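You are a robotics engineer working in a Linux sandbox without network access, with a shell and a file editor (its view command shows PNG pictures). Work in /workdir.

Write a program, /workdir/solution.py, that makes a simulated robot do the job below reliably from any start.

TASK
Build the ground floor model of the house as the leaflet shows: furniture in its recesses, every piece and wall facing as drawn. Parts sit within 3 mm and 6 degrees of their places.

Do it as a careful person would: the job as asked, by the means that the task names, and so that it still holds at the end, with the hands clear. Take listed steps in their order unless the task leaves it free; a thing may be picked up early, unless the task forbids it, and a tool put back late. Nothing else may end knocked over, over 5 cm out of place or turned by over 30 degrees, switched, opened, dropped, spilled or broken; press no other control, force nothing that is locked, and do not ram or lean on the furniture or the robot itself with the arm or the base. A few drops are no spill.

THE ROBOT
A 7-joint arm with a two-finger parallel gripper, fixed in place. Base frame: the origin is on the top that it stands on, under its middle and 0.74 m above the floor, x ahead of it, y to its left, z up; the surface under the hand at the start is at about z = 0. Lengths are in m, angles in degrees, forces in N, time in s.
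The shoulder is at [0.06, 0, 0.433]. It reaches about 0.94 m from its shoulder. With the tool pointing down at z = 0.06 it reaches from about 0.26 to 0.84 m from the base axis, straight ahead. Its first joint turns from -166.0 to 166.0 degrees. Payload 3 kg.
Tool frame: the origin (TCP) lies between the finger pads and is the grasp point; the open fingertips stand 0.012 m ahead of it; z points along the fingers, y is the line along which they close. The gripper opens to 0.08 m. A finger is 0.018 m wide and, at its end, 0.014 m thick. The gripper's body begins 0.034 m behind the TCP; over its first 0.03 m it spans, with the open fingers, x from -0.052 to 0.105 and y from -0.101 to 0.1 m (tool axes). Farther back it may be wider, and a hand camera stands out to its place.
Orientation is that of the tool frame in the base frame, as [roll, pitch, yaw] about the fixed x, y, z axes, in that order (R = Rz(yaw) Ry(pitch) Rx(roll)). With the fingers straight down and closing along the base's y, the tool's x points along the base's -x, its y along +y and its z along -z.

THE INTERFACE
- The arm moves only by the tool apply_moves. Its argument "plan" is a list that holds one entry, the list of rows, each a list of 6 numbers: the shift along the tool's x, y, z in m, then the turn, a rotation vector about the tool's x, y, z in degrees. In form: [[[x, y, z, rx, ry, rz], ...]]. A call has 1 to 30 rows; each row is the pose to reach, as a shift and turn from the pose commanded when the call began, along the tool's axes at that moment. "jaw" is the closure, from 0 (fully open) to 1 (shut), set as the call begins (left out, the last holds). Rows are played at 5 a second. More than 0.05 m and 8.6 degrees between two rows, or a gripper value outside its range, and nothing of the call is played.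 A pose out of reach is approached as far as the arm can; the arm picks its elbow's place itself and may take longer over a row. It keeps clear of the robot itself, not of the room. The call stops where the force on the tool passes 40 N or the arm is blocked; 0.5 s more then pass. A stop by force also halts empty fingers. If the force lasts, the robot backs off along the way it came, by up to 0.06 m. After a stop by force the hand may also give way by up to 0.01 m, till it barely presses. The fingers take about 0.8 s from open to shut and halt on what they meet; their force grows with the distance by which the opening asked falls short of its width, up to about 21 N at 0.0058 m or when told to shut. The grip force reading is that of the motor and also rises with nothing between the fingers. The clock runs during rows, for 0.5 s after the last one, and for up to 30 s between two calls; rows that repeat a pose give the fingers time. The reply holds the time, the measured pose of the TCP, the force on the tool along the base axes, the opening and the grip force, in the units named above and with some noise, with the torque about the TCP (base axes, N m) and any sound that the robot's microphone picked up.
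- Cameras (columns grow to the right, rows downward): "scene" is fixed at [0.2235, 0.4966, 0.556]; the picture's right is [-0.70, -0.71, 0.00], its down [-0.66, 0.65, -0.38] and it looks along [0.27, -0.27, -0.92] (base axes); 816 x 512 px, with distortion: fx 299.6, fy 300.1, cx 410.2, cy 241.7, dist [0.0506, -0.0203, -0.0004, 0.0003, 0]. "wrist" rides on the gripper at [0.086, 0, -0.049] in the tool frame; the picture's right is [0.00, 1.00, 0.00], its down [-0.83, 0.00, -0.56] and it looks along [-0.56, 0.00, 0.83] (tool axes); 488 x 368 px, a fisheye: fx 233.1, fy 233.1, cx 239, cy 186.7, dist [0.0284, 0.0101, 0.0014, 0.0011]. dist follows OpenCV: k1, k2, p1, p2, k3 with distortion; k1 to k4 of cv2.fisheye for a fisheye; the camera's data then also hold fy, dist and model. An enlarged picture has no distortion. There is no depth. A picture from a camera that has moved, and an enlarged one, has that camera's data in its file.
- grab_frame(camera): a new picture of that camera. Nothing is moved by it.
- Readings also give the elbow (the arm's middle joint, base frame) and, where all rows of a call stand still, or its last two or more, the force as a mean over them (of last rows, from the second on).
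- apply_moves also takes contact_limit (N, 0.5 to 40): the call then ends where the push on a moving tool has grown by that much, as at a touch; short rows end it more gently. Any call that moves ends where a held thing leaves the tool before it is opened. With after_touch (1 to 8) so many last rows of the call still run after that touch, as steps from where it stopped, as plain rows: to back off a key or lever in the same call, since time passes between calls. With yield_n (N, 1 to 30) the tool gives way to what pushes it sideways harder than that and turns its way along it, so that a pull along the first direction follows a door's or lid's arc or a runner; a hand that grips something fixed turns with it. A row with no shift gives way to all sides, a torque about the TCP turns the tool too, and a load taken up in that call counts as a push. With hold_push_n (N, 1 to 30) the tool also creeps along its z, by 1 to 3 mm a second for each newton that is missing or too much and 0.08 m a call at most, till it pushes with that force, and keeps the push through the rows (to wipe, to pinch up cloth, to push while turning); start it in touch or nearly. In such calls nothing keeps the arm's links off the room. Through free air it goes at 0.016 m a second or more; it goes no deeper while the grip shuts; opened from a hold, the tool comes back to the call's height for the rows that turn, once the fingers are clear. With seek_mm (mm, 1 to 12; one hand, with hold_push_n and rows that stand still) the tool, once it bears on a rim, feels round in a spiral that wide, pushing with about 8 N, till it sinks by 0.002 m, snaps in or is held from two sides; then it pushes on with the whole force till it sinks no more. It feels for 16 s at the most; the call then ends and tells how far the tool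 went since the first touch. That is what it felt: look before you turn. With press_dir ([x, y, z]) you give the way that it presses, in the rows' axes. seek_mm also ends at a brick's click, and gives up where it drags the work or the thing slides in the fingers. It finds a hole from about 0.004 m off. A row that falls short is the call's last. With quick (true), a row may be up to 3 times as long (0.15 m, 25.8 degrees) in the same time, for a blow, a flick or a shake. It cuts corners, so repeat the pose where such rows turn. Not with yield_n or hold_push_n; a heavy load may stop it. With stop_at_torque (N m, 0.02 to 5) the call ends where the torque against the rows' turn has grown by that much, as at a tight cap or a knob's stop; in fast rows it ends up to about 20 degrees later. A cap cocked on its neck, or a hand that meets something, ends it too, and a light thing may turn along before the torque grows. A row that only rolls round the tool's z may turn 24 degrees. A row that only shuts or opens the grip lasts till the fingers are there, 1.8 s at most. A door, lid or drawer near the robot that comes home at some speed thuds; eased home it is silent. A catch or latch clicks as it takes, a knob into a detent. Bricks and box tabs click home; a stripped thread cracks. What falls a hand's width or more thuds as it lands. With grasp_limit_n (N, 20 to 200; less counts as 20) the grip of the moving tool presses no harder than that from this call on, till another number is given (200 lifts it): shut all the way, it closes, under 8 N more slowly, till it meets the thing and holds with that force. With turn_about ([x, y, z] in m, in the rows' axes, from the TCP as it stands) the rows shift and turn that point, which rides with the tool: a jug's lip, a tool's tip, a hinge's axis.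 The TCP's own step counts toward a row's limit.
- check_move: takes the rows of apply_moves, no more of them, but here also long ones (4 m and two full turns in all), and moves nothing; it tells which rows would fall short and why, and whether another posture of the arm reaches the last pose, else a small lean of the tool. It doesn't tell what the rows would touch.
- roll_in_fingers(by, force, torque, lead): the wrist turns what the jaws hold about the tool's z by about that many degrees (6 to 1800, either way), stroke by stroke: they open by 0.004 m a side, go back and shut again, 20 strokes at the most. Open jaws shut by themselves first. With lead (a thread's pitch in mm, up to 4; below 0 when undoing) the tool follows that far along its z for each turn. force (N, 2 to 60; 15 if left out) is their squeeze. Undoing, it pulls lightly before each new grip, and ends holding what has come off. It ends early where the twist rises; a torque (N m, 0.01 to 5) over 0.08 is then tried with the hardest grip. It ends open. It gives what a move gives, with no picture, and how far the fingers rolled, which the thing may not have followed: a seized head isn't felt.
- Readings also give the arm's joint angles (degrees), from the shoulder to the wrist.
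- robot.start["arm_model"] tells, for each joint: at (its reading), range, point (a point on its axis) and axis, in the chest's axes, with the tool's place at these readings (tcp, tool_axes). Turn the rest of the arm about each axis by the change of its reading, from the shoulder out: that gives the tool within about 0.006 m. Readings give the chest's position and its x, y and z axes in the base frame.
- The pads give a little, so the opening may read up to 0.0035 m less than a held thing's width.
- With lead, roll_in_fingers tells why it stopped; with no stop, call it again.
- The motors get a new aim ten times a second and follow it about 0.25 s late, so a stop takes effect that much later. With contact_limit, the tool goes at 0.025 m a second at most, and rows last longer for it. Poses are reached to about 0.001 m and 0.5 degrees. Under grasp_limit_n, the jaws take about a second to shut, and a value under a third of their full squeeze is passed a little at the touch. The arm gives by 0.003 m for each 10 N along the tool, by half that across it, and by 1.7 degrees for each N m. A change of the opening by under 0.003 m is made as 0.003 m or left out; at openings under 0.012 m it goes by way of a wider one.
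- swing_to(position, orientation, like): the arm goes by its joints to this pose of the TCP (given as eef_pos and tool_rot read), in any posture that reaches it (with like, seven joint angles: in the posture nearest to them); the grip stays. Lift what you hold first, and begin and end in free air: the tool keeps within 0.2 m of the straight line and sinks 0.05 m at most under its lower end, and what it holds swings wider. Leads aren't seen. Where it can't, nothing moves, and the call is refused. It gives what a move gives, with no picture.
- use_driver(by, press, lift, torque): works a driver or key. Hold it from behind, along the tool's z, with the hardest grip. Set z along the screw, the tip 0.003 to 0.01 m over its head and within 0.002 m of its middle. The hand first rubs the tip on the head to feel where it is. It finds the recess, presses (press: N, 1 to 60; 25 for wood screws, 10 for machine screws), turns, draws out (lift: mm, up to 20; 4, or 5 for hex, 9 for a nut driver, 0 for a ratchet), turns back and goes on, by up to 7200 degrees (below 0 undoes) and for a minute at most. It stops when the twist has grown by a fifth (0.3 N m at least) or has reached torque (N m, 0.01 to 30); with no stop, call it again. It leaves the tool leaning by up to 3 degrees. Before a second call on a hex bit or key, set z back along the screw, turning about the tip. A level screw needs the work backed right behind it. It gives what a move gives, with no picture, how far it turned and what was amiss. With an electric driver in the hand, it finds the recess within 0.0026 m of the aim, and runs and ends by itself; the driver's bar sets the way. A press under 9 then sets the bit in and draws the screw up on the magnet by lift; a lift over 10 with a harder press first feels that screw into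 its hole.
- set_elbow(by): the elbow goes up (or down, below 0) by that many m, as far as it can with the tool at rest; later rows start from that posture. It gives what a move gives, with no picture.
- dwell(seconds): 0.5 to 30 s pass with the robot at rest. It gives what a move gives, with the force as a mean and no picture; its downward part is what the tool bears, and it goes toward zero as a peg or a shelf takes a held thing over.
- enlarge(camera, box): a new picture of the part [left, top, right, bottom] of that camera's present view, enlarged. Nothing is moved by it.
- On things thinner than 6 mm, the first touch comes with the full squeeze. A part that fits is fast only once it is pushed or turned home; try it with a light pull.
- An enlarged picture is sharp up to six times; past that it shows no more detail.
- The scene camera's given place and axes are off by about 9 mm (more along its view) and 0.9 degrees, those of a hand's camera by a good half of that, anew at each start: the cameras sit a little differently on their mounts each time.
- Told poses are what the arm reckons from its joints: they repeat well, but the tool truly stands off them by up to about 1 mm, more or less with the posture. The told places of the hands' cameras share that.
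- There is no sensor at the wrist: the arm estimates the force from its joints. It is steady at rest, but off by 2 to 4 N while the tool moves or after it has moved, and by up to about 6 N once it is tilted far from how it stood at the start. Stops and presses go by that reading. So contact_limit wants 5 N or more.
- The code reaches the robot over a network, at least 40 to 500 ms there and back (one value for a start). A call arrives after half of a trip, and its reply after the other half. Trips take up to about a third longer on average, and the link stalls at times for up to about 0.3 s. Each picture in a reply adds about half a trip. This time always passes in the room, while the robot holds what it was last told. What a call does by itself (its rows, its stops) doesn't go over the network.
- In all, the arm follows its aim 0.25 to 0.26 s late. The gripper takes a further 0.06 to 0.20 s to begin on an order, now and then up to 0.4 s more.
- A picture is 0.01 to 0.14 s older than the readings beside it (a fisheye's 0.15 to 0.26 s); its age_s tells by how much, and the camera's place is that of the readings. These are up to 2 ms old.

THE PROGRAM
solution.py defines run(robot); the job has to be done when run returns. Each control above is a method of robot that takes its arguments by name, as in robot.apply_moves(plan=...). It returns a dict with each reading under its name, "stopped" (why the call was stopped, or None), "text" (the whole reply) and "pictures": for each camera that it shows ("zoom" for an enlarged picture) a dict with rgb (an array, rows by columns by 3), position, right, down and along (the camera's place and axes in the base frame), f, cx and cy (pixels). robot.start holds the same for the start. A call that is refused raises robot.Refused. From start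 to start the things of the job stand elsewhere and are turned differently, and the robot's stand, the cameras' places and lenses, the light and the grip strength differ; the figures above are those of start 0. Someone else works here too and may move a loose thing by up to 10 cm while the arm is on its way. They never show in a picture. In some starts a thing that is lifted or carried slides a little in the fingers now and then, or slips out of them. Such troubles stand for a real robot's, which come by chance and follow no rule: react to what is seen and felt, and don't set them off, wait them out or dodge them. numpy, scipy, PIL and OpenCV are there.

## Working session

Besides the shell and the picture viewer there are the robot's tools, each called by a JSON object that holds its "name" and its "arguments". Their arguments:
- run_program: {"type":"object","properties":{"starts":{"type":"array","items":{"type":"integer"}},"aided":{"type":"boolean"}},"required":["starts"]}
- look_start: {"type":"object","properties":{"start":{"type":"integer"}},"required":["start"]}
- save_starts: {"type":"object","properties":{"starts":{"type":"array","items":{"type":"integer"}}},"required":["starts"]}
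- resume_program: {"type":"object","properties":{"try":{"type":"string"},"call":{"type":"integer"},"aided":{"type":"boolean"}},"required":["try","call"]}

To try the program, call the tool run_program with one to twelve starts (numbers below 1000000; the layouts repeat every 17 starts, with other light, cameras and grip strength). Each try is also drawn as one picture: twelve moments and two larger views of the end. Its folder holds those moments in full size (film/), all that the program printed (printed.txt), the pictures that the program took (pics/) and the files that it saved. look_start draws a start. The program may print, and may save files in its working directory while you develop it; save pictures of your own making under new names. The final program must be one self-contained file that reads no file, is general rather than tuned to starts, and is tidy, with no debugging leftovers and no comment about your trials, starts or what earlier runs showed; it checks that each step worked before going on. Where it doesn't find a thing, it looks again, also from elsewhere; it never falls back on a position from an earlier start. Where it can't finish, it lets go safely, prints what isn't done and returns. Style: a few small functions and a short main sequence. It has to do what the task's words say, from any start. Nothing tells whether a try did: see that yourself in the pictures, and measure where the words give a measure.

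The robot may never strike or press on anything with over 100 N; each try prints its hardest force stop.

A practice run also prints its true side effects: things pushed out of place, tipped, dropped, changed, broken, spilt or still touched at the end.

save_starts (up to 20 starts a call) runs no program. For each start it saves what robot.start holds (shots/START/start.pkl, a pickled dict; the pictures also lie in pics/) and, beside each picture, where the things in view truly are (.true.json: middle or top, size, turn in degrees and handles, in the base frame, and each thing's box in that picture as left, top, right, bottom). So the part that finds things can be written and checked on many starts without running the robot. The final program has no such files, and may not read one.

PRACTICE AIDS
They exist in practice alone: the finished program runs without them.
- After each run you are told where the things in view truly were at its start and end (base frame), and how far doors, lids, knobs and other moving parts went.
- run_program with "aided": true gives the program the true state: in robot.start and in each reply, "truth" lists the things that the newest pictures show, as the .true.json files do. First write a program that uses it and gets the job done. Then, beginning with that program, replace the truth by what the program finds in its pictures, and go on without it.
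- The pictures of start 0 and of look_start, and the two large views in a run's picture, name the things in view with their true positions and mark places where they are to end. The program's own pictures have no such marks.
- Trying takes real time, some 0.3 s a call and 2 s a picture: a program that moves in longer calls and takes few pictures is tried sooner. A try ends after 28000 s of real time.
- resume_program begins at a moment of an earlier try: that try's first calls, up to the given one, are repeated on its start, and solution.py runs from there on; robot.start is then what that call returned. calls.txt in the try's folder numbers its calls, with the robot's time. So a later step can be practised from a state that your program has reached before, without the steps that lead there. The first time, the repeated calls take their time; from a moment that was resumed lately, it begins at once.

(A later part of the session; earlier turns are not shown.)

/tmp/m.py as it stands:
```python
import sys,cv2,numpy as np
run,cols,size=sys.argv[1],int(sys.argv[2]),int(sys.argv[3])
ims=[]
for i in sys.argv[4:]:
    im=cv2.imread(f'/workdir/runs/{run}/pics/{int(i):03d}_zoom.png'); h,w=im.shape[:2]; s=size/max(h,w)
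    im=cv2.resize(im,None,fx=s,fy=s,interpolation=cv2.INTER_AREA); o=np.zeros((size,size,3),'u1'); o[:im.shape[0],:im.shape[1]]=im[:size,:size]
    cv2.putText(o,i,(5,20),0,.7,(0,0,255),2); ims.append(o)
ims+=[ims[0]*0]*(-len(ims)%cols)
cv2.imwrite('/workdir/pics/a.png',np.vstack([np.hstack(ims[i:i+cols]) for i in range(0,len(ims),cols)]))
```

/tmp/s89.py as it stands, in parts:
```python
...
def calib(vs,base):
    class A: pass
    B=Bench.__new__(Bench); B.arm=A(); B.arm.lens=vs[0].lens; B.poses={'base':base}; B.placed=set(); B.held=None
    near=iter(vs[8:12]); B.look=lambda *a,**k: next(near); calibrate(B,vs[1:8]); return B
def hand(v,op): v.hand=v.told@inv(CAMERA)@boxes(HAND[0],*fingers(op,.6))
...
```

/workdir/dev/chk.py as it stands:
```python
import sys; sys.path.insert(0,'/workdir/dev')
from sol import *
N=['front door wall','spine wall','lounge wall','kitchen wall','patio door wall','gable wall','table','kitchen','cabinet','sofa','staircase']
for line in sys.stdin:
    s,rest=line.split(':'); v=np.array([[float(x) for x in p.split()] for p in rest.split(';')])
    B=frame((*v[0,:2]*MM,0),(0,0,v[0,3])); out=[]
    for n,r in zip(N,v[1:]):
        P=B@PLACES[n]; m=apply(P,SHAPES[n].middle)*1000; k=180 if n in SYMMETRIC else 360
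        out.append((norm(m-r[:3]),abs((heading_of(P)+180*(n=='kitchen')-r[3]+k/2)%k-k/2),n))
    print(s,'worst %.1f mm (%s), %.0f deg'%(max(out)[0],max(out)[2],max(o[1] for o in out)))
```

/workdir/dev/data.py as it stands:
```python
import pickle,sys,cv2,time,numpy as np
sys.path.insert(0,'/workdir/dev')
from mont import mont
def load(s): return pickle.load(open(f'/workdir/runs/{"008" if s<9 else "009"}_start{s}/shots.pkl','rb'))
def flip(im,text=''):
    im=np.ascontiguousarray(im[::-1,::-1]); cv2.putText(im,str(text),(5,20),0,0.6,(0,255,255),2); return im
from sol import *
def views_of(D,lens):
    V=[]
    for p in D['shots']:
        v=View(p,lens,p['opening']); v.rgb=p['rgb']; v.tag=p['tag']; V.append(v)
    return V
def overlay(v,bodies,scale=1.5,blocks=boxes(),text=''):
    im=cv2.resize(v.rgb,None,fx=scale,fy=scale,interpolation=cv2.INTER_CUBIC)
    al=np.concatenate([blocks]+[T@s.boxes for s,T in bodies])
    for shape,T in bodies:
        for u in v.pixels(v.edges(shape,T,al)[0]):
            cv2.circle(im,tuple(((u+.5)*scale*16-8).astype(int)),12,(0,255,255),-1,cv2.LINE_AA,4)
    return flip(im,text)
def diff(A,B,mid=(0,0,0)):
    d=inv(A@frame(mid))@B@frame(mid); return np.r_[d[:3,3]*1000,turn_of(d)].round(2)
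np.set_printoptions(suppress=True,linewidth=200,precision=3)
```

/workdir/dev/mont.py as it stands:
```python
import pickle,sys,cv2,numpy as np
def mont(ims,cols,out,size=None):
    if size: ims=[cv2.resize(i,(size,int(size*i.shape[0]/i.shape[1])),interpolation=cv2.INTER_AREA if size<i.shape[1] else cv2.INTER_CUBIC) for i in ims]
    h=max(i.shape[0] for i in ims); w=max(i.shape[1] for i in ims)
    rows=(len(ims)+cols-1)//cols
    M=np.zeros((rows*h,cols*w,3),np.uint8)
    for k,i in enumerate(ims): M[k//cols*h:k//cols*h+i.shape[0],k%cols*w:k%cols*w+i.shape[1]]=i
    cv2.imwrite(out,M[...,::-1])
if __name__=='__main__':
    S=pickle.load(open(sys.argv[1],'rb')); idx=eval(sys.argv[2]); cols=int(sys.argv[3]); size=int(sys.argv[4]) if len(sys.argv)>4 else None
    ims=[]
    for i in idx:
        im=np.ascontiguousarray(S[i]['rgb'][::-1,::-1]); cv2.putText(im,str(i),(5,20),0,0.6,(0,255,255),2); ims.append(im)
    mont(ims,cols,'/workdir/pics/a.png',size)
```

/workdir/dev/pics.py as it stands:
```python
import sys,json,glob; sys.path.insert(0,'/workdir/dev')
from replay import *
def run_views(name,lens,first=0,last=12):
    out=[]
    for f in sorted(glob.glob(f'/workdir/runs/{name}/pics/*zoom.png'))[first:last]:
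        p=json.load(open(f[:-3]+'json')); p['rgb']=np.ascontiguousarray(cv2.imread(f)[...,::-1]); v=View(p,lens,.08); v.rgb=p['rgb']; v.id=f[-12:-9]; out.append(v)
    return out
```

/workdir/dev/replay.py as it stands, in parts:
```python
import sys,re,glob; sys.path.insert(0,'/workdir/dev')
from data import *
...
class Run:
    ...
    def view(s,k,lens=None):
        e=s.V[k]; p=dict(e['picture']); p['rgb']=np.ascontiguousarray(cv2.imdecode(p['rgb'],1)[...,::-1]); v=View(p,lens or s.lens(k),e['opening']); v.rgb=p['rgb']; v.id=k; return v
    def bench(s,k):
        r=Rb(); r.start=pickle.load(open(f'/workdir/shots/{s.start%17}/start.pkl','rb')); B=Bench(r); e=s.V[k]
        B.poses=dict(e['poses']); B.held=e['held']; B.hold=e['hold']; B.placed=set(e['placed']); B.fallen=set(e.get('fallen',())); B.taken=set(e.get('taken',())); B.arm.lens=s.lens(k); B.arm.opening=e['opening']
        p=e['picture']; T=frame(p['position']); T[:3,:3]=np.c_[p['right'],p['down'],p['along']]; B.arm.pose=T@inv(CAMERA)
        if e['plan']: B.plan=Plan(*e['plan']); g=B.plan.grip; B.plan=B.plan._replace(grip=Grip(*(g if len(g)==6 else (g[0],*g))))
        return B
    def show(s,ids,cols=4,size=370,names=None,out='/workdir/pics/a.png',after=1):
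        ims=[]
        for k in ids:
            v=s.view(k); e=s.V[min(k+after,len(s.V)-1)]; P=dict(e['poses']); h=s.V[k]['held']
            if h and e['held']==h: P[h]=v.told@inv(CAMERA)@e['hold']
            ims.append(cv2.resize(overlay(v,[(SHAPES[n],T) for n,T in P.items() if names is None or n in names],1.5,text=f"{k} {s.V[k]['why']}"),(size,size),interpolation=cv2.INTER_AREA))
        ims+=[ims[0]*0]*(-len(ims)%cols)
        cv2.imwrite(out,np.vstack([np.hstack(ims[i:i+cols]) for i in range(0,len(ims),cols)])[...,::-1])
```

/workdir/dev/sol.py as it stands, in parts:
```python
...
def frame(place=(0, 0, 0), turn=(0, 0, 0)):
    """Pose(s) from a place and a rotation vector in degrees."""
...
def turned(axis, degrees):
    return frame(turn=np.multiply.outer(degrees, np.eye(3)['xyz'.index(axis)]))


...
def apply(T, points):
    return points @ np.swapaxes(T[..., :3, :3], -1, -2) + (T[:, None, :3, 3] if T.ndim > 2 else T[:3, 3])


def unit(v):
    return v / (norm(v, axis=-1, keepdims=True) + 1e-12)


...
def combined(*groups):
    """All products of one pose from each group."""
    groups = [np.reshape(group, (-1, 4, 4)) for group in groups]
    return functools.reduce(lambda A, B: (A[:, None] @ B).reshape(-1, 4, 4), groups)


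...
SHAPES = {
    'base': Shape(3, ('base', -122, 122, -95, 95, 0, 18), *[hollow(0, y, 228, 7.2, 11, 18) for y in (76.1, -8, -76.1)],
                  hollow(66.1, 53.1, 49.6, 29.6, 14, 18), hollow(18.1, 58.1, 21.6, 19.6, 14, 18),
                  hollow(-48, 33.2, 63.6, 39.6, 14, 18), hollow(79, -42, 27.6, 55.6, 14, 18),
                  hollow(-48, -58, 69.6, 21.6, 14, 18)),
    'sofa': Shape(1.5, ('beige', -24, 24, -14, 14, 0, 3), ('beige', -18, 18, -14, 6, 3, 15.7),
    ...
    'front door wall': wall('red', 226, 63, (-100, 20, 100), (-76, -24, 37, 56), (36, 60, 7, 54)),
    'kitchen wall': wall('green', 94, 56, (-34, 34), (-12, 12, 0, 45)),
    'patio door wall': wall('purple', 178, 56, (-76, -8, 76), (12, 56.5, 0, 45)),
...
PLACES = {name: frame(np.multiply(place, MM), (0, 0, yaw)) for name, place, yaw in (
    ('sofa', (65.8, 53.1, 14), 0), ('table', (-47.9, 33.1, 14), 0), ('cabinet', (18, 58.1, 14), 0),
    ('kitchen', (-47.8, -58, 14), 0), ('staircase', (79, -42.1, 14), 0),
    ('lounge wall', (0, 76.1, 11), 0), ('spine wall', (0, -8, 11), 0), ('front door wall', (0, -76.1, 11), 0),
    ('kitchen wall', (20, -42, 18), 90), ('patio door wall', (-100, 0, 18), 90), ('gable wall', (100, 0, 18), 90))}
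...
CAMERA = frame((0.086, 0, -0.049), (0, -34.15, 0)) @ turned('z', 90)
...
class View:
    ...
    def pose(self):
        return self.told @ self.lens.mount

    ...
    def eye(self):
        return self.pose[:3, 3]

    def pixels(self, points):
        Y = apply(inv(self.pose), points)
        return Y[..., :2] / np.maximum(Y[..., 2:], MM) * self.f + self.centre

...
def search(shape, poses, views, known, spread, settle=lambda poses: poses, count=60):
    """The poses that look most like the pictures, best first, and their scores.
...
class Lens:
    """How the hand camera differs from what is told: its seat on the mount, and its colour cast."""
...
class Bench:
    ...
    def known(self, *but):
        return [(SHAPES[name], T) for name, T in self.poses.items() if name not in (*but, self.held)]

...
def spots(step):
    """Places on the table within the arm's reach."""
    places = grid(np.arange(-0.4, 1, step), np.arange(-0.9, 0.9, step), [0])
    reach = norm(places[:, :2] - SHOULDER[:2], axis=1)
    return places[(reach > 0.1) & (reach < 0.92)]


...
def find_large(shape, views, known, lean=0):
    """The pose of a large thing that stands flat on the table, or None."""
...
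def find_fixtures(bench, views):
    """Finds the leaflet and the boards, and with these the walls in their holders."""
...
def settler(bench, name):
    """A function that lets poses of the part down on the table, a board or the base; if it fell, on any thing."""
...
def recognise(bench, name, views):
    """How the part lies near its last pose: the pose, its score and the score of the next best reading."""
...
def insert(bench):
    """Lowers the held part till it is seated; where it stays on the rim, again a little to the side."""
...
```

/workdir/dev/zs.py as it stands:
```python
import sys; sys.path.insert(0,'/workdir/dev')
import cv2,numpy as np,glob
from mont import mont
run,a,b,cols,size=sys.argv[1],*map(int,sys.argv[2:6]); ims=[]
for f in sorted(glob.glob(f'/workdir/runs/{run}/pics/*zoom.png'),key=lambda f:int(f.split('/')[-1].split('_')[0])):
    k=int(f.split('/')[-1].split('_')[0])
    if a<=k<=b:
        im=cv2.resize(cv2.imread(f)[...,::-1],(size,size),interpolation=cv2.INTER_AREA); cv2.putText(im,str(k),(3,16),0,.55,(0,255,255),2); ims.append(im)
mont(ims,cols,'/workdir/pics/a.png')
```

View /workdir/runs/032_start90/film.png

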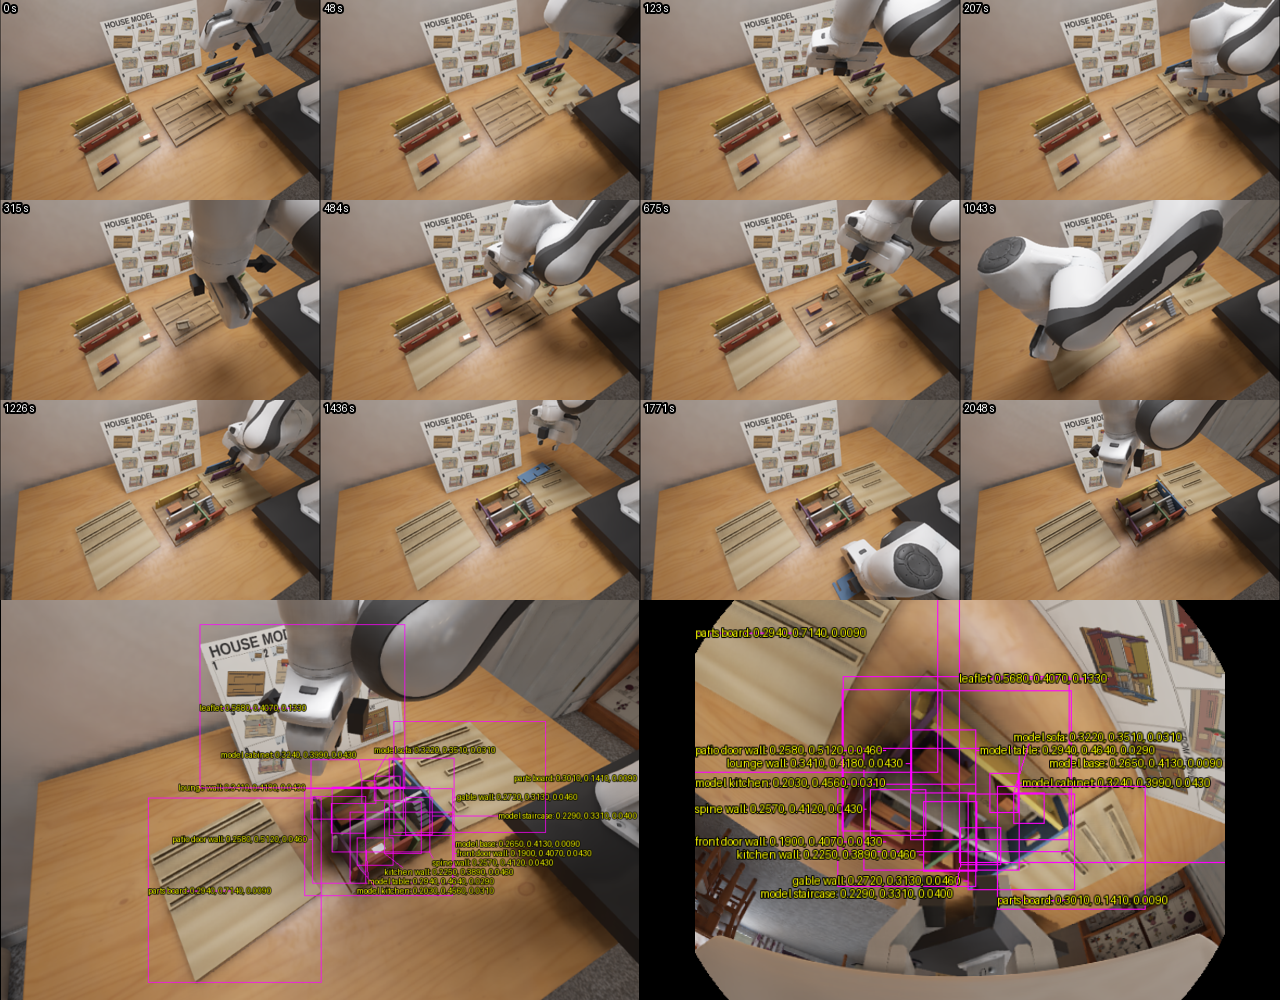

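```bash
cd /workdir && cat > /tmp/sym.py <<'E'
import sys,re; sys.path.insert(0,'/workdir/dev')
from replay import *
ims={}
for d in sorted(glob.glob('runs/02[4-5]*')):
    R=Run(d[5:])
    for k,e in enumerate(R.V[:-2]):
        if e['why']!='inspect': continue
        for n in ('kitchen wall','table'):
            P=R.V[k+2]['poses'].get(n)
            if P is None or n in e['taken'] or n in R.V[k+2]['taken']: continue
            v=R.view(k); m=apply(P,SHAPES[n].middle)
            if norm(v.pixels(m[None])[0]-v.size/2)>25: continue
            way=unit(apply(inv(P),v.eye)-SHAPES[n].middle)
            if abs(way[1])<.45: continue
            # rectify the face turned to the camera
            s=np.sign(way[1]); h=SHAPES[n].size
            xs,zs=np.meshgrid(np.linspace(-.055,.055,440),np.linspace(.062,-.005,268))
            pts=np.stack([xs,0*xs+s*(.003 if 'wall' in n else .012),zs],-1).reshape(-1,3)
            u=np.float32(v.pixels(apply(P,pts))).reshape(268,440,2)
            im=cv2.remap(v.rgb,u,None,cv2.INTER_CUBIC); cv2.putText(im,f'{d[5:]} side {s:+.0f}',(4,16),0,.5,(255,255,0),1)
            for x in (-34,-12,12,34) if 'wall' in n else (): cv2.line(im,(int((x+55)*4),255),(int((x+55)*4),268),(255,0,0),1)
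            ims.setdefault((n,s),[]).append(im)
print({k:len(v) for k,v in ims.items()})
L=[]
for k in sorted(ims): L+=(ims[k]*3)[:3]
mont(L,3,'pics/a.png')
E
python3 /tmp/sym.py
```

```text
{('table', np.float64(-1.0)): 4, ('table', np.float64(1.0)): 2, ('kitchen wall', np.float64(1.0)): 1, ('kitchen wall', np.float64(-1.0)): 6}
```

View /workdir/pics/a.png

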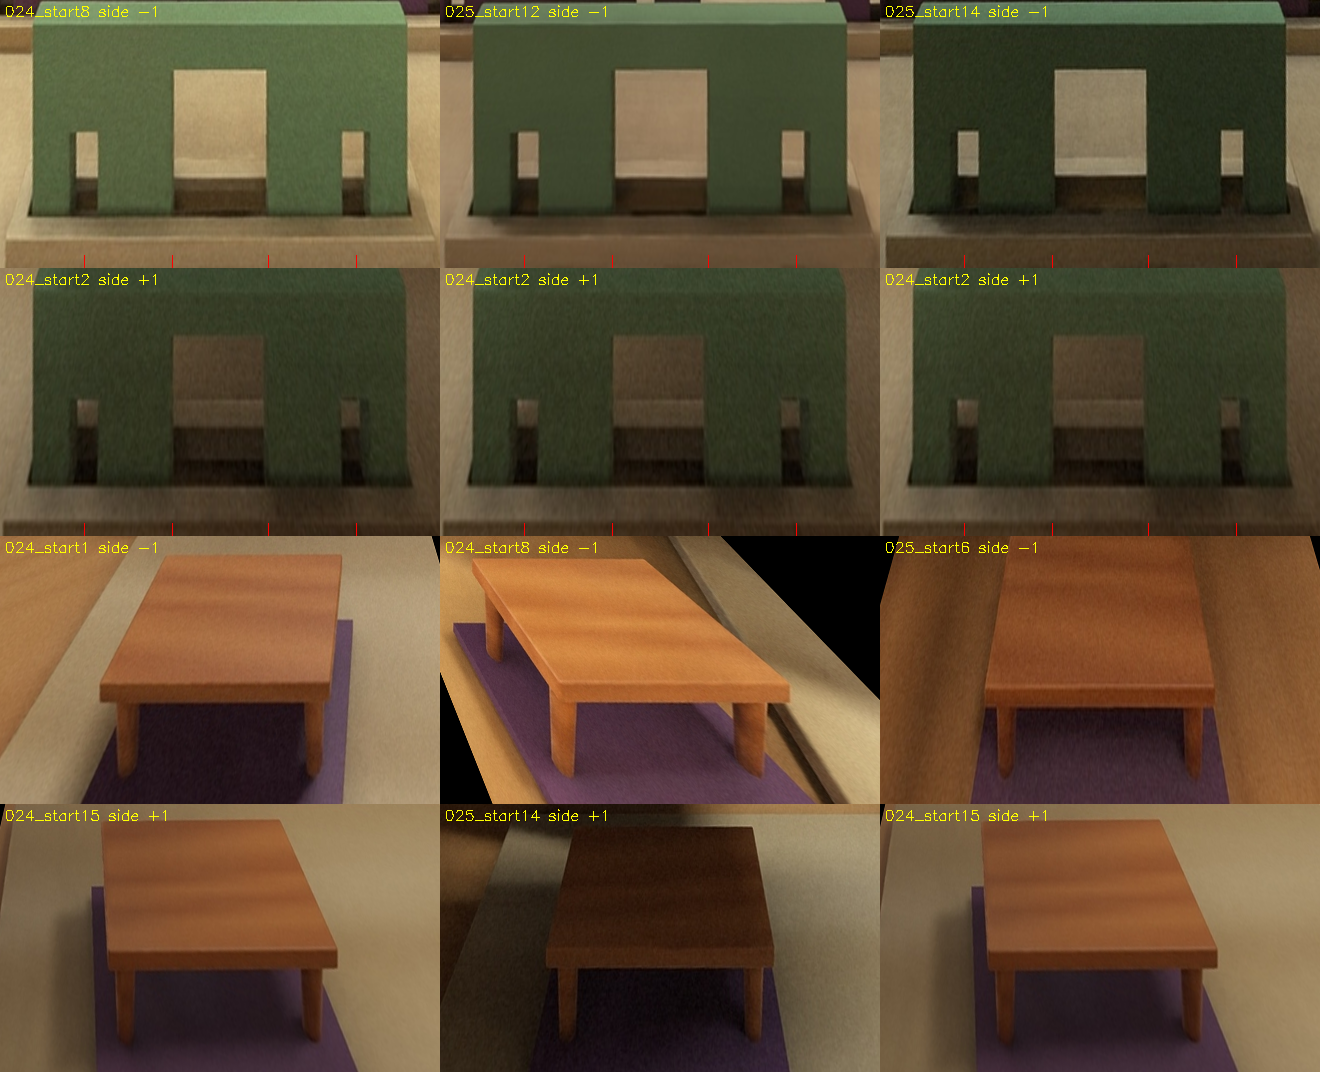

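{"name": "run_program", "arguments": {"starts": [94,95,96,97,98,99]}}

```text
start 94: the program ran to its end; ended at 1628 s after 527 calls; force stops 0; side effects: none; picture: runs/033_start94/film.png
truly, at the start (base frame, m): model base middle [0.424, 0.24, 0.009], turned 3.0 degrees; front door wall middle [0.124, 0.318, 0.04], turned 3.0 degrees; spine wall middle [0.121, 0.368, 0.04], turned 3.0 degrees; lounge wall middle [0.118, 0.418, 0.04], turned 3.0 degrees; kitchen wall middle [0.705, 0.3, 0.036], turned 0.0 degrees; patio door wall middle [0.705, 0.35, 0.036], turned 0.0 degrees; gable wall middle [0.705, 0.4, 0.036], turned 0.0 degrees; model table middle [0.222, 0.255, 0.023], turned 27.0 degrees; model kitchen middle [0.249, 0.09, 0.017], turned -28.0 degrees; model cabinet middle [0.707, 0.141, 0.029], turned -164.0 degrees; model sofa middle [0.588, 0.086, 0.017], turned 133.0 degrees; model staircase middle [0.818, 0.247, 0.034], turned 69.0 degrees
truly, at the end (base frame, m): model base middle [0.424, 0.24, 0.009], turned 3.0 degrees; front door wall middle [0.429, 0.164, 0.043], turned 3.0 degrees; spine wall middle [0.425, 0.232, 0.043], turned 3.0 degrees; lounge wall middle [0.421, 0.316, 0.043], turned 3.0 degrees; kitchen wall middle [0.447, 0.199, 0.046], turned 93.0 degrees; patio door wall middle [0.325, 0.235, 0.046], turned 93.0 degrees; gable wall middle [0.525, 0.245, 0.046], turned 93.0 degrees; model table middle [0.374, 0.271, 0.029], turned 2.0 degrees; model kitchen middle [0.379, 0.179, 0.031], turned -177.0 degrees; model cabinet middle [0.439, 0.299, 0.043], turned 3.0 degrees; model sofa middle [0.487, 0.296, 0.031], turned 3.0 degrees; model staircase middle [0.505, 0.202, 0.04], turned 3.0 degrees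; parts board middle [0.705, 0.295, 0.009], turned 0.0 degrees; parts board middle [0.124, 0.313, 0.009], turned 3.0 degrees
front door wall: the hand is empty
front door wall: it has slipped out of the fingers
front door wall: the arm was stopped on its way
front door wall: it has slipped out of the fingers
The ground floor is built.

start 95: the program ran to its end; ended at 1346 s after 450 calls; force stops 0; side effects: none; picture: runs/033_start95/film.png
truly, at the start (base frame, m): model base middle [0.467, 0.317, 0.009], turned -179.0 degrees; front door wall middle [0.127, 0.294, 0.04], turned 0.0 degrees; spine wall middle [0.127, 0.344, 0.04], turned 0.0 degrees; lounge wall middle [0.127, 0.394, 0.04], turned 0.0 degrees; kitchen wall middle [0.755, 0.3, 0.036], turned 0.0 degrees; patio door wall middle [0.755, 0.35, 0.036], turned 0.0 degrees; gable wall middle [0.755, 0.4, 0.036], turned 0.0 degrees; model table middle [0.232, 0.244, 0.023], turned 144.0 degrees; model kitchen middle [0.317, 0.12, 0.017], turned 77.0 degrees; model cabinet middle [0.728, 0.252, 0.037], turned -143.0 degrees; model sofa middle [0.719, 0.126, 0.017], turned 85.0 degrees; model staircase middle [0.783, 0.152, 0.031], turned 158.0 degrees
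truly, at the end (base frame, m): model base middle [0.467, 0.317, 0.009], turned -179.0 degrees; front door wall middle [0.127, 0.294, 0.04], turned 0.0 degrees; spine wall middle [0.544, 0.074, 0.003], turned -126.0 degrees; lounge wall middle [0.468, 0.241, 0.043], turned -179.0 degrees; kitchen wall middle [0.755, 0.3, 0.036], turned 0.0 degrees; patio door wall middle [0.755, 0.35, 0.036], turned 0.0 degrees; gable wall middle [0.755, 0.4, 0.036], turned 0.0 degrees; model table middle [0.515, 0.285, 0.029], turned -179.0 degrees; model kitchen middle [0.514, 0.376, 0.031], turned 1.0 degrees; model cabinet middle [0.449, 0.259, 0.043], turned -179.0 degrees; model sofa middle [0.401, 0.264, 0.031], turned -179.0 degrees; model staircase middle [0.387, 0.358, 0.04], turned -179.0 degrees; parts board middle [0.755, 0.295, 0.009], turned 0.0 degrees; parts board middle [0.127, 0.289, 0.009], turned 0.0 degrees
spine wall: the arm was stopped on its way
spine wall: it has slipped out of the fingers
spine wall: the hand is empty
spine wall: it has slipped out of the fingers
spine wall: the hand is empty
spine wall: it has slipped out of the fingers
spine wall: the arm was stopped on its way
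spine wall: it has slipped out of the fingers
spine wall: the arm was stopped on its way
spine wall: it has slipped out of the fingers
Stopped: the spine wall could not be put in
Not in place: spine wall, front door wall, kitchen wall, patio door wall, gable wall

start 96: the program ran to its end; ended at 1374 s after 490 calls; force stops 0; side effects: none; picture: runs/033_start96/film.png
truly, at the start (base frame, m): model base middle [0.484, 0.242, 0.009], turned 0.0 degrees; front door wall middle [0.178, 0.315, 0.04], turned 6.0 degrees; spine wall middle [0.173, 0.365, 0.04], turned 6.0 degrees; lounge wall middle [0.168, 0.415, 0.04], turned 6.0 degrees; kitchen wall middle [0.753, 0.306, 0.036], turned -2.0 degrees; patio door wall middle [0.754, 0.356, 0.036], turned -2.0 degrees; gable wall middle [0.755, 0.406, 0.036], turned -2.0 degrees; model table middle [0.126, 0.23, 0.023], turned 6.0 degrees; model kitchen middle [0.271, 0.217, 0.025], turned -74.0 degrees; model cabinet middle [0.782, 0.233, 0.037], turned 76.0 degrees; model sofa middle [0.771, 0.16, 0.021], turned -30.0 degrees; model staircase middle [0.878, 0.157, 0.031], turned -136.0 degrees; parts board middle [0.178, 0.311, 0.009], turned 6.0 degrees; leaflet middle [0.48, 0.563, 0.133], turned -1.0 degrees
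truly, at the end (base frame, m): model base middle [0.484, 0.242, 0.009], turned 0.0 degrees; front door wall middle [0.484, 0.166, 0.043], turned 0.0 degrees; spine wall middle [0.484, 0.234, 0.043], turned 0.0 degrees; lounge wall middle [0.483, 0.318, 0.043], turned 0.0 degrees; kitchen wall middle [0.504, 0.2, 0.046], turned 91.0 degrees; patio door wall middle [0.384, 0.242, 0.046], turned 90.0 degrees; gable wall middle [0.584, 0.243, 0.046], turned 91.0 degrees; model table middle [0.436, 0.274, 0.029], turned 0.0 degrees; model kitchen middle [0.436, 0.183, 0.031], turned -180.0 degrees; model cabinet middle [0.501, 0.3, 0.043], turned 1.0 degrees; model sofa middle [0.549, 0.296, 0.031], turned 0.0 degrees; model staircase middle [0.564, 0.2, 0.04], turned 0.0 degrees; parts board middle [0.178, 0.31, 0.009], turned 6.0 degrees; leaflet middle [0.48, 0.563, 0.133], turned -1.0 degrees; parts board middle [0.753, 0.301, 0.009], turned -2.0 degrees
The ground floor is built.

start 97: the program ran to its end; ended at 1830 s after 592 calls; force stops 0; side effects: none; picture: runs/033_start97/film.png
truly, at the start (base frame, m): model base middle [0.459, 0.304, 0.009], turned -2.0 degrees; front door wall middle [0.128, 0.299, 0.04], turned 11.0 degrees; spine wall middle [0.119, 0.348, 0.04], turned 11.0 degrees; lounge wall middle [0.11, 0.397, 0.04], turned 11.0 degrees; kitchen wall middle [0.732, 0.303, 0.036], turned 1.0 degrees; patio door wall middle [0.732, 0.353, 0.036], turned 1.0 degrees; gable wall middle [0.731, 0.403, 0.036], turned 1.0 degrees; model table middle [0.258, 0.167, 0.02], turned 60.0 degrees; model kitchen middle [0.202, 0.231, 0.025], turned 11.0 degrees; model cabinet middle [0.696, 0.137, 0.009], turned 97.0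 degrees; model sofa middle [0.631, 0.097, 0.017], turned 63.0 degrees; model staircase middle [0.85, 0.139, 0.026], turned 57.0 degrees; parts board middle [0.129, 0.294, 0.009], turned 11.0 degrees; leaflet middle [0.483, 0.566, 0.133], turned 1.0 degrees; parts board middle [0.732, 0.298, 0.009], turned 1.0 degrees
truly, at the end (base frame, m): model base middle [0.459, 0.304, 0.009], turned -2.0 degrees; front door wall middle [0.456, 0.228, 0.043], turned -2.0 degrees; spine wall middle [0.458, 0.296, 0.043], turned -2.0 degrees; lounge wall middle [0.461, 0.38, 0.043], turned -2.0 degrees; kitchen wall middle [0.477, 0.262, 0.046], turned 88.0 degrees; patio door wall middle [0.359, 0.308, 0.046], turned 88.0 degrees; gable wall middle [0.558, 0.301, 0.046], turned 88.0 degrees; model table middle [0.411, 0.339, 0.029], turned -2.0 degrees; model kitchen middle [0.409, 0.248, 0.031], turned 178.0 degrees; model cabinet middle [0.479, 0.362, 0.043], turned -2.0 degrees; model sofa middle [0.527, 0.355, 0.031], turned -2.0 degrees; model staircase middle [0.536, 0.259, 0.04], turned -2.0 degrees; leaflet middle [0.483, 0.566, 0.133], turned 1.0 degrees; parts board middle [0.732, 0.298, 0.009], turned 1.0 degrees
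kitchen: it has moved
kitchen: the arm was stopped on its way
front door wall: it has slipped out of the fingers
The ground floor is built.

start 98: the program ran to its end; ended at 1420 s after 457 calls; force stops 0; side effects: none; picture: runs/033_start98/film.png
truly, at the start (base frame, m): model base middle [0.451, 0.279, 0.009], turned -4.0 degrees; front door wall middle [0.167, 0.296, 0.04], turned -10.0 degrees; spine wall middle [0.176, 0.345, 0.04], turned -10.0 degrees; lounge wall middle [0.184, 0.395, 0.04], turned -10.0 degrees; kitchen wall middle [0.749, 0.283, 0.036], turned -2.0 degrees; patio door wall middle [0.751, 0.333, 0.036], turned -2.0 degrees; gable wall middle [0.752, 0.383, 0.036], turned -2.0 degrees; model table middle [0.094, 0.228, 0.023], turned -10.0 degrees; model kitchen middle [0.242, 0.158, 0.025], turned 79.0 degrees; model cabinet middle [0.644, 0.249, 0.037], turned 59.0 degrees; model sofa middle [0.829, 0.209, 0.025], turned -17.0 degrees; model staircase middle [0.65, 0.12, 0.013], turned 135.0 degrees; parts board middle [0.166, 0.291, 0.009], turned -10.0 degrees; leaflet middle [0.482, 0.58, 0.133], turned 0.0 degrees
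truly, at the end (base frame, m): model base middle [0.451, 0.279, 0.009], turned -4.0 degrees; front door wall middle [0.446, 0.203, 0.043], turned -4.0 degrees; spine wall middle [0.451, 0.271, 0.043], turned -4.0 degrees; lounge wall middle [0.458, 0.355, 0.043], turned -4.0 degrees; kitchen wall middle [0.469, 0.236, 0.046], turned 86.0 degrees; patio door wall middle [0.352, 0.287, 0.046], turned 86.0 degrees; gable wall middle [0.552, 0.272, 0.046], turned 86.0 degrees; model table middle [0.406, 0.315, 0.029], turned -4.0 degrees; model kitchen middle [0.4, 0.224, 0.031], turned 176.0 degrees; model cabinet middle [0.473, 0.336, 0.043], turned -4.0 degrees; model sofa middle [0.521, 0.327, 0.031], turned -5.0 degrees; model staircase middle [0.528, 0.231, 0.04], turned -4.0 degrees; parts board middle [0.166, 0.291, 0.009], turned -10.0 degrees; leaflet middle [0.482, 0.58, 0.133], turned 0.0 degrees; parts board middle [0.749, 0.278, 0.009], turned -2.0 degrees
The ground floor is built.

start 99: the program ran to its end; ended at 1471 s after 523 calls; force stops 0; side effects: none; picture: runs/033_start99/film.png
truly, at the start (base frame, m): model base middle [0.495, 0.258, 0.009], turned 0.0 degrees; front door wall middle [0.193, 0.298, 0.04], turned -13.0 degrees; spine wall middle [0.204, 0.347, 0.04], turned -13.0 degrees; lounge wall middle [0.215, 0.396, 0.04], turned -13.0 degrees; kitchen wall middle [0.758, 0.298, 0.036], turned -1.0 degrees; patio door wall middle [0.759, 0.348, 0.036], turned -1.0 degrees; gable wall middle [0.759, 0.398, 0.036], turned -1.0 degrees; model table middle [0.117, 0.233, 0.023], turned -13.0 degrees; model kitchen middle [0.234, 0.136, 0.022], turned 79.0 degrees; model cabinet middle [0.699, 0.126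, 0.029], turned 4.0 degrees; model sofa middle [0.792, 0.217, 0.025], turned -146.0 degrees; model staircase middle [0.881, 0.181, 0.034], turned 50.0 degrees; parts board middle [0.192, 0.293, 0.009], turned -13.0 degrees; leaflet middle [0.491, 0.564, 0.133], turned -3.0 degrees
truly, at the end (base frame, m): model base middle [0.495, 0.258, 0.009], turned 0.0 degrees; front door wall middle [0.495, 0.182, 0.043], turned 0.0 degrees; spine wall middle [0.495, 0.25, 0.043], turned 0.0 degrees; lounge wall middle [0.496, 0.334, 0.043], turned 0.0 degrees; kitchen wall middle [0.516, 0.216, 0.046], turned 90.0 degrees; patio door wall middle [0.396, 0.258, 0.046], turned 90.0 degrees; gable wall middle [0.595, 0.258, 0.046], turned 90.0 degrees; model table middle [0.447, 0.291, 0.029], turned -1.0 degrees; model kitchen middle [0.448, 0.2, 0.031], turned 180.0 degrees; model cabinet middle [0.513, 0.316, 0.043], turned 0.0 degrees; model sofa middle [0.562, 0.31, 0.031], turned 0.0 degrees; model staircase middle [0.574, 0.216, 0.04], turned 0.0 degrees; parts board middle [0.192, 0.293, 0.009], turned -13.0 degrees; leaflet middle [0.491, 0.564, 0.133], turned -3.0 degrees; parts board middle [0.758, 0.293, 0.009], turned -1.0 degrees
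The ground floor is built.
```

```bash
cd /workdir && python3 dev/chk.py <<'E'
94:424 240 9 3;429 164 43 3;425 232 43 3;421 316 43 3;447 199 46 93;325 235 46 93;525 245 46 93;374 271 29 2;379 179 31 -177;439 299 43 3;487 296 31 3;505 202 40 3
96:484 242 9 0;484 166 43 0;484 234 43 0;483 318 43 0;504 200 46 91;384 242 46 90;584 243 46 91;436 274 29 0;436 183 31 -180;501 300 43 1;549 296 31 0;564 200 40 0
97:459 304 9 -2;456 228 43 -2;458 296 43 -2;461 380 43 -2;477 262 46 88;359 308 46 88;558 301 46 88;411 339 29 -2;409 248 31 178;479 362 43 -2;527 355 31 -2;536 259 40 -2
98:451 279 9 -4;446 203 43 -4;451 271 43 -4;458 355 43 -4;469 236 46 86;352 287 46 86;552 272 46 86;406 315 29 -4;400 224 31 176;473 336 43 -4;521 327 31 -5;528 231 40 -4
99:495 258 9 0;495 182 43 0;495 250 43 0;496 334 43 0;516 216 46 90;396 258 46 90;595 258 46 90;447 291 29 -1;448 200 31 180;513 316 43 0;562 310 31 0;574 216 40 0
E
python3 dev/zs.py 033_start95 275 500 9 175
```

```text
94 worst 1.2 mm (gable wall), 1 deg
96 worst 1.5 mm (sofa), 1 deg
97 worst 1.4 mm (table), 0 deg
98 worst 1.8 mm (lounge wall), 1 deg
99 worst 1.9 mm (sofa), 1 deg
```

View /workdir/pics/a.png

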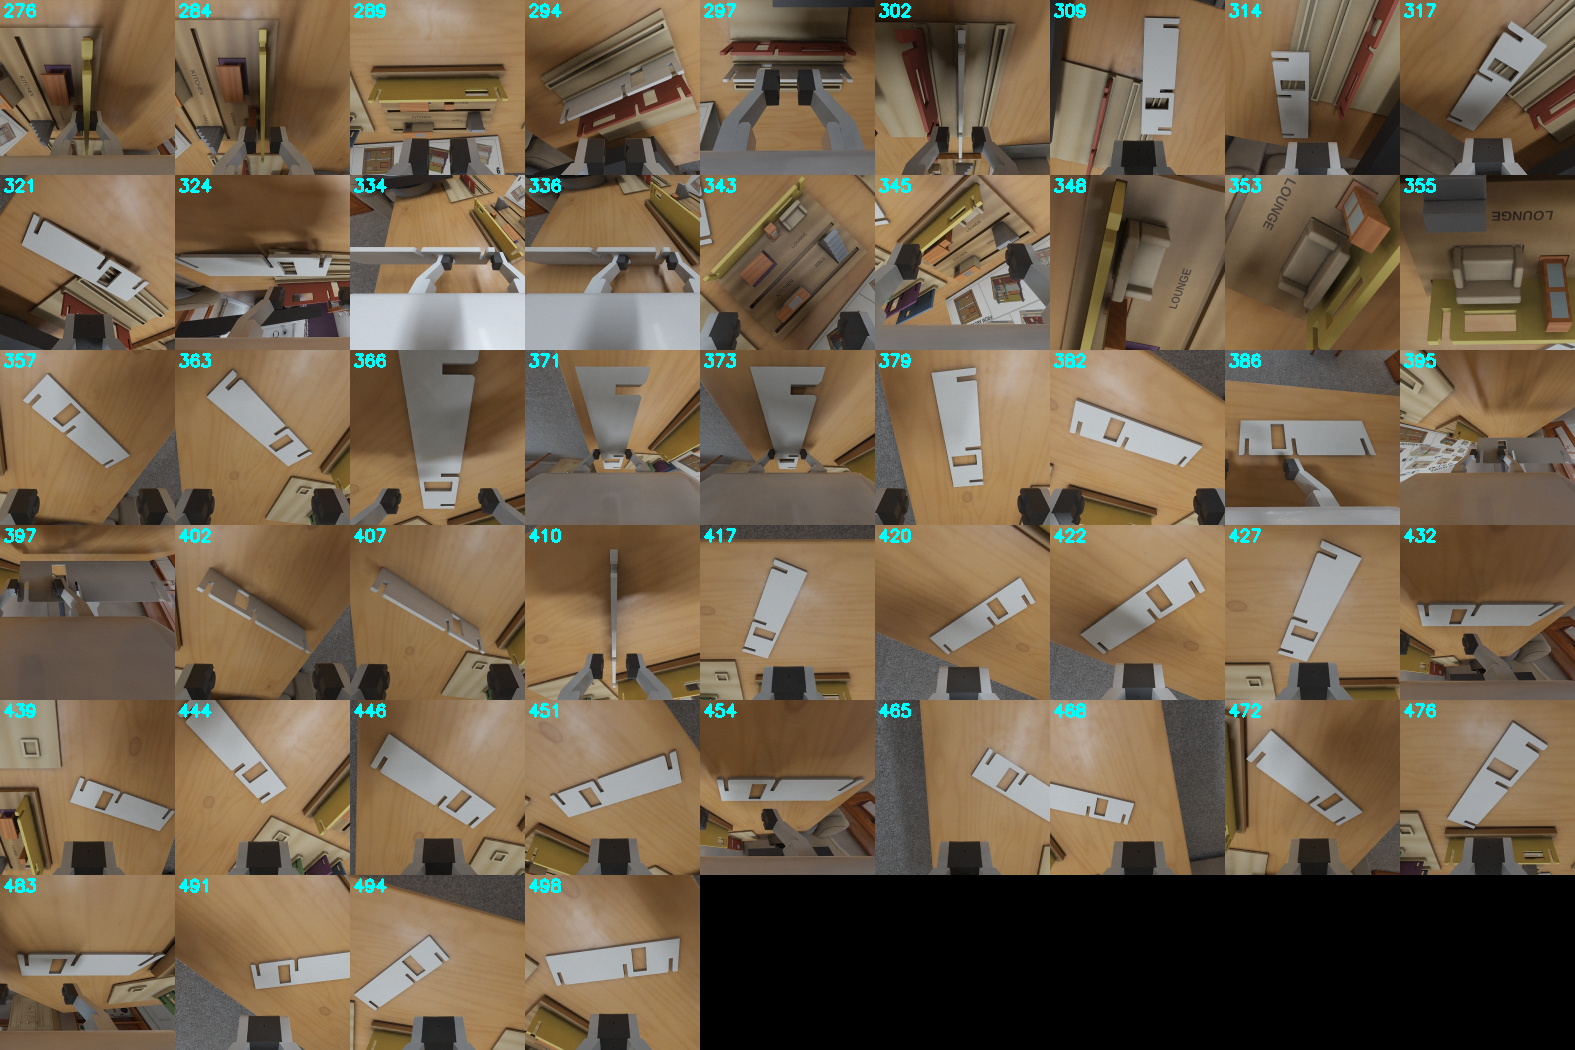

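```bash
cd /workdir && cat > /tmp/s95.py <<'E'
import sys; sys.path.insert(0,'/tmp')
from s89 import *
name='033_start95'; L=Lens(); vs=run_views(name,L,0,12)
base=find_large(SHAPES['base'],vs[:1],[]); B=calib(vs,base); base0=B.poses['base']
allv={v.id:v for v in run_views(name,L,0,200)}
R=Run('024_start1'); B=R.bench(30); B.arm.lens=L; B.held=None; B.fallen={'spine wall'}; B.poses={'base':base0}; B.taken=set(); B.placed=set()
find_fixtures(B,vs[1:8])
for n in list(PLACES)[:6]: B.poses[n]=base0@PLACES[n]; B.placed.add(n)
sh=SHAPES['spine wall']; out={}
for ids,ap in ((('317','321'),'324'),(('357','363'),'366'),(('379','382'),'386'),(('422','427'),'432'),(('446','451'),'454'),(('472','476'),'483'),(('494','498'),None)):
    views=[allv[i] for i in ids]
    for v in views: hand(v,.002)
    poses=combined(frame(spots(.012)),turned('z',np.arange(0,360,10)),turned('x',[90,-90]),frame(-sh.middle))
    v=views[0]; mid=v.eye-v.pose[:3,2]*v.eye[2]/v.pose[2,2]
    poses=poses[norm(apply(poses,sh.middle[None])[:,0,:2]-mid[:2],axis=1)<.12]
    B.poses.pop('spine wall',None)
    B.poses['spine wall']=search(sh,poses,views,B.known(),(6,6,0,6,6,10),settler(B,'spine wall'))[0][0]
    T,sc,rv=recognise(B,'spine wall',views); out[ids[1]]=T
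    print(ids,'score %.2f'%sc,'mid',apply(T,sh.middle).round(3),'x',T[:3,0].round(2),'z',T[:3,2].round(2))
    if ap:
        tool=allv[ap].told@inv(CAMERA); g=inv(T)@tool
        print('    tool z (world)',tool[:3,2].round(2),'in part: y',g[:3,1].round(2),'z',g[:3,2].round(2),'at',(g[:3,3]*1000).round(),'+50z',((g@frame((0,0,.05)))[:3,3]*1000).round())
pickle.dump((L.mount,L.cast,dict(B.poses),out),open('/tmp/c95.pkl','wb'))
E
python3 /tmp/s95.py; python3 /tmp/m.py 033_start95 3 500 386 395 432 454 483 334
```

```text
('317', '321') score 0.58 mid [-0.007  0.384  0.018] x [0.96 0.24 0.13] z [-0.24  0.97 -0.01]
    tool z (world) [ 0.21 -0.35 -0.91] in part: y [ 1. -0.  0.] z [ 0.    0.92 -0.38] at [ 85. -56.  63.] +50z [ 85. -10.  44.]
('357', '363') score 0.52 mid [0.51  0.07  0.003] x [ 0.55  0.83 -0.  ] z [-0.83  0.55  0.  ]
    tool z (world) [-0.01 -0.   -1.  ] in part: y [ 0. -0.  1.] z [-0.  1.  0.] at [ -0. -62.  32.] +50z [ -1. -12.  32.]
('379', '382') score 0.66 mid [0.52  0.022 0.003] x [ 0.99  0.11 -0.  ] z [-0.11  0.99 -0.  ]
    tool z (world) [ 0.09 -0.79 -0.61] in part: y [-1. -0.  0.] z [-0.    0.61 -0.79] at [ 85. -44.  83.] +50z [ 85. -14.  43.]
('422', '427') score 0.58 mid [0.542 0.045 0.003] x [ 0.38  0.93 -0.  ] z [ 0.93 -0.38  0.01]
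    tool z (world) [-0.24  0.09 -0.97] in part: y [-1.  0.  0.] z [-0.   -0.97 -0.26] at [85. 60. 56.] +50z [85. 12. 43.]
('446', '451') score 0.56 mid [0.544 0.041 0.003] x [ 0.37  0.93 -0.  ] z [ 0.93 -0.37 -0.  ]
    tool z (world) [-0.24  0.09 -0.97] in part: y [-1.  0.  0.] z [-0.   -0.97 -0.26] at [86. 61. 56.] +50z [86. 13. 43.]
('472', '476') score 0.56 mid [0.496 0.108 0.003] x [-0.52 -0.86 -0.  ] z [-0.86  0.52 -0.  ]
    tool z (world) [ 0.23 -0.13 -0.96] in part: y [-1.    0.    0.01] z [-0.   -0.96 -0.26] at [86. 60. 57.] +50z [86. 12. 44.]
('494', '498') score 0.56 mid [0.544 0.074 0.003] x [-0.6 -0.8 -0. ] z [-0.8  0.6  0. ]
```

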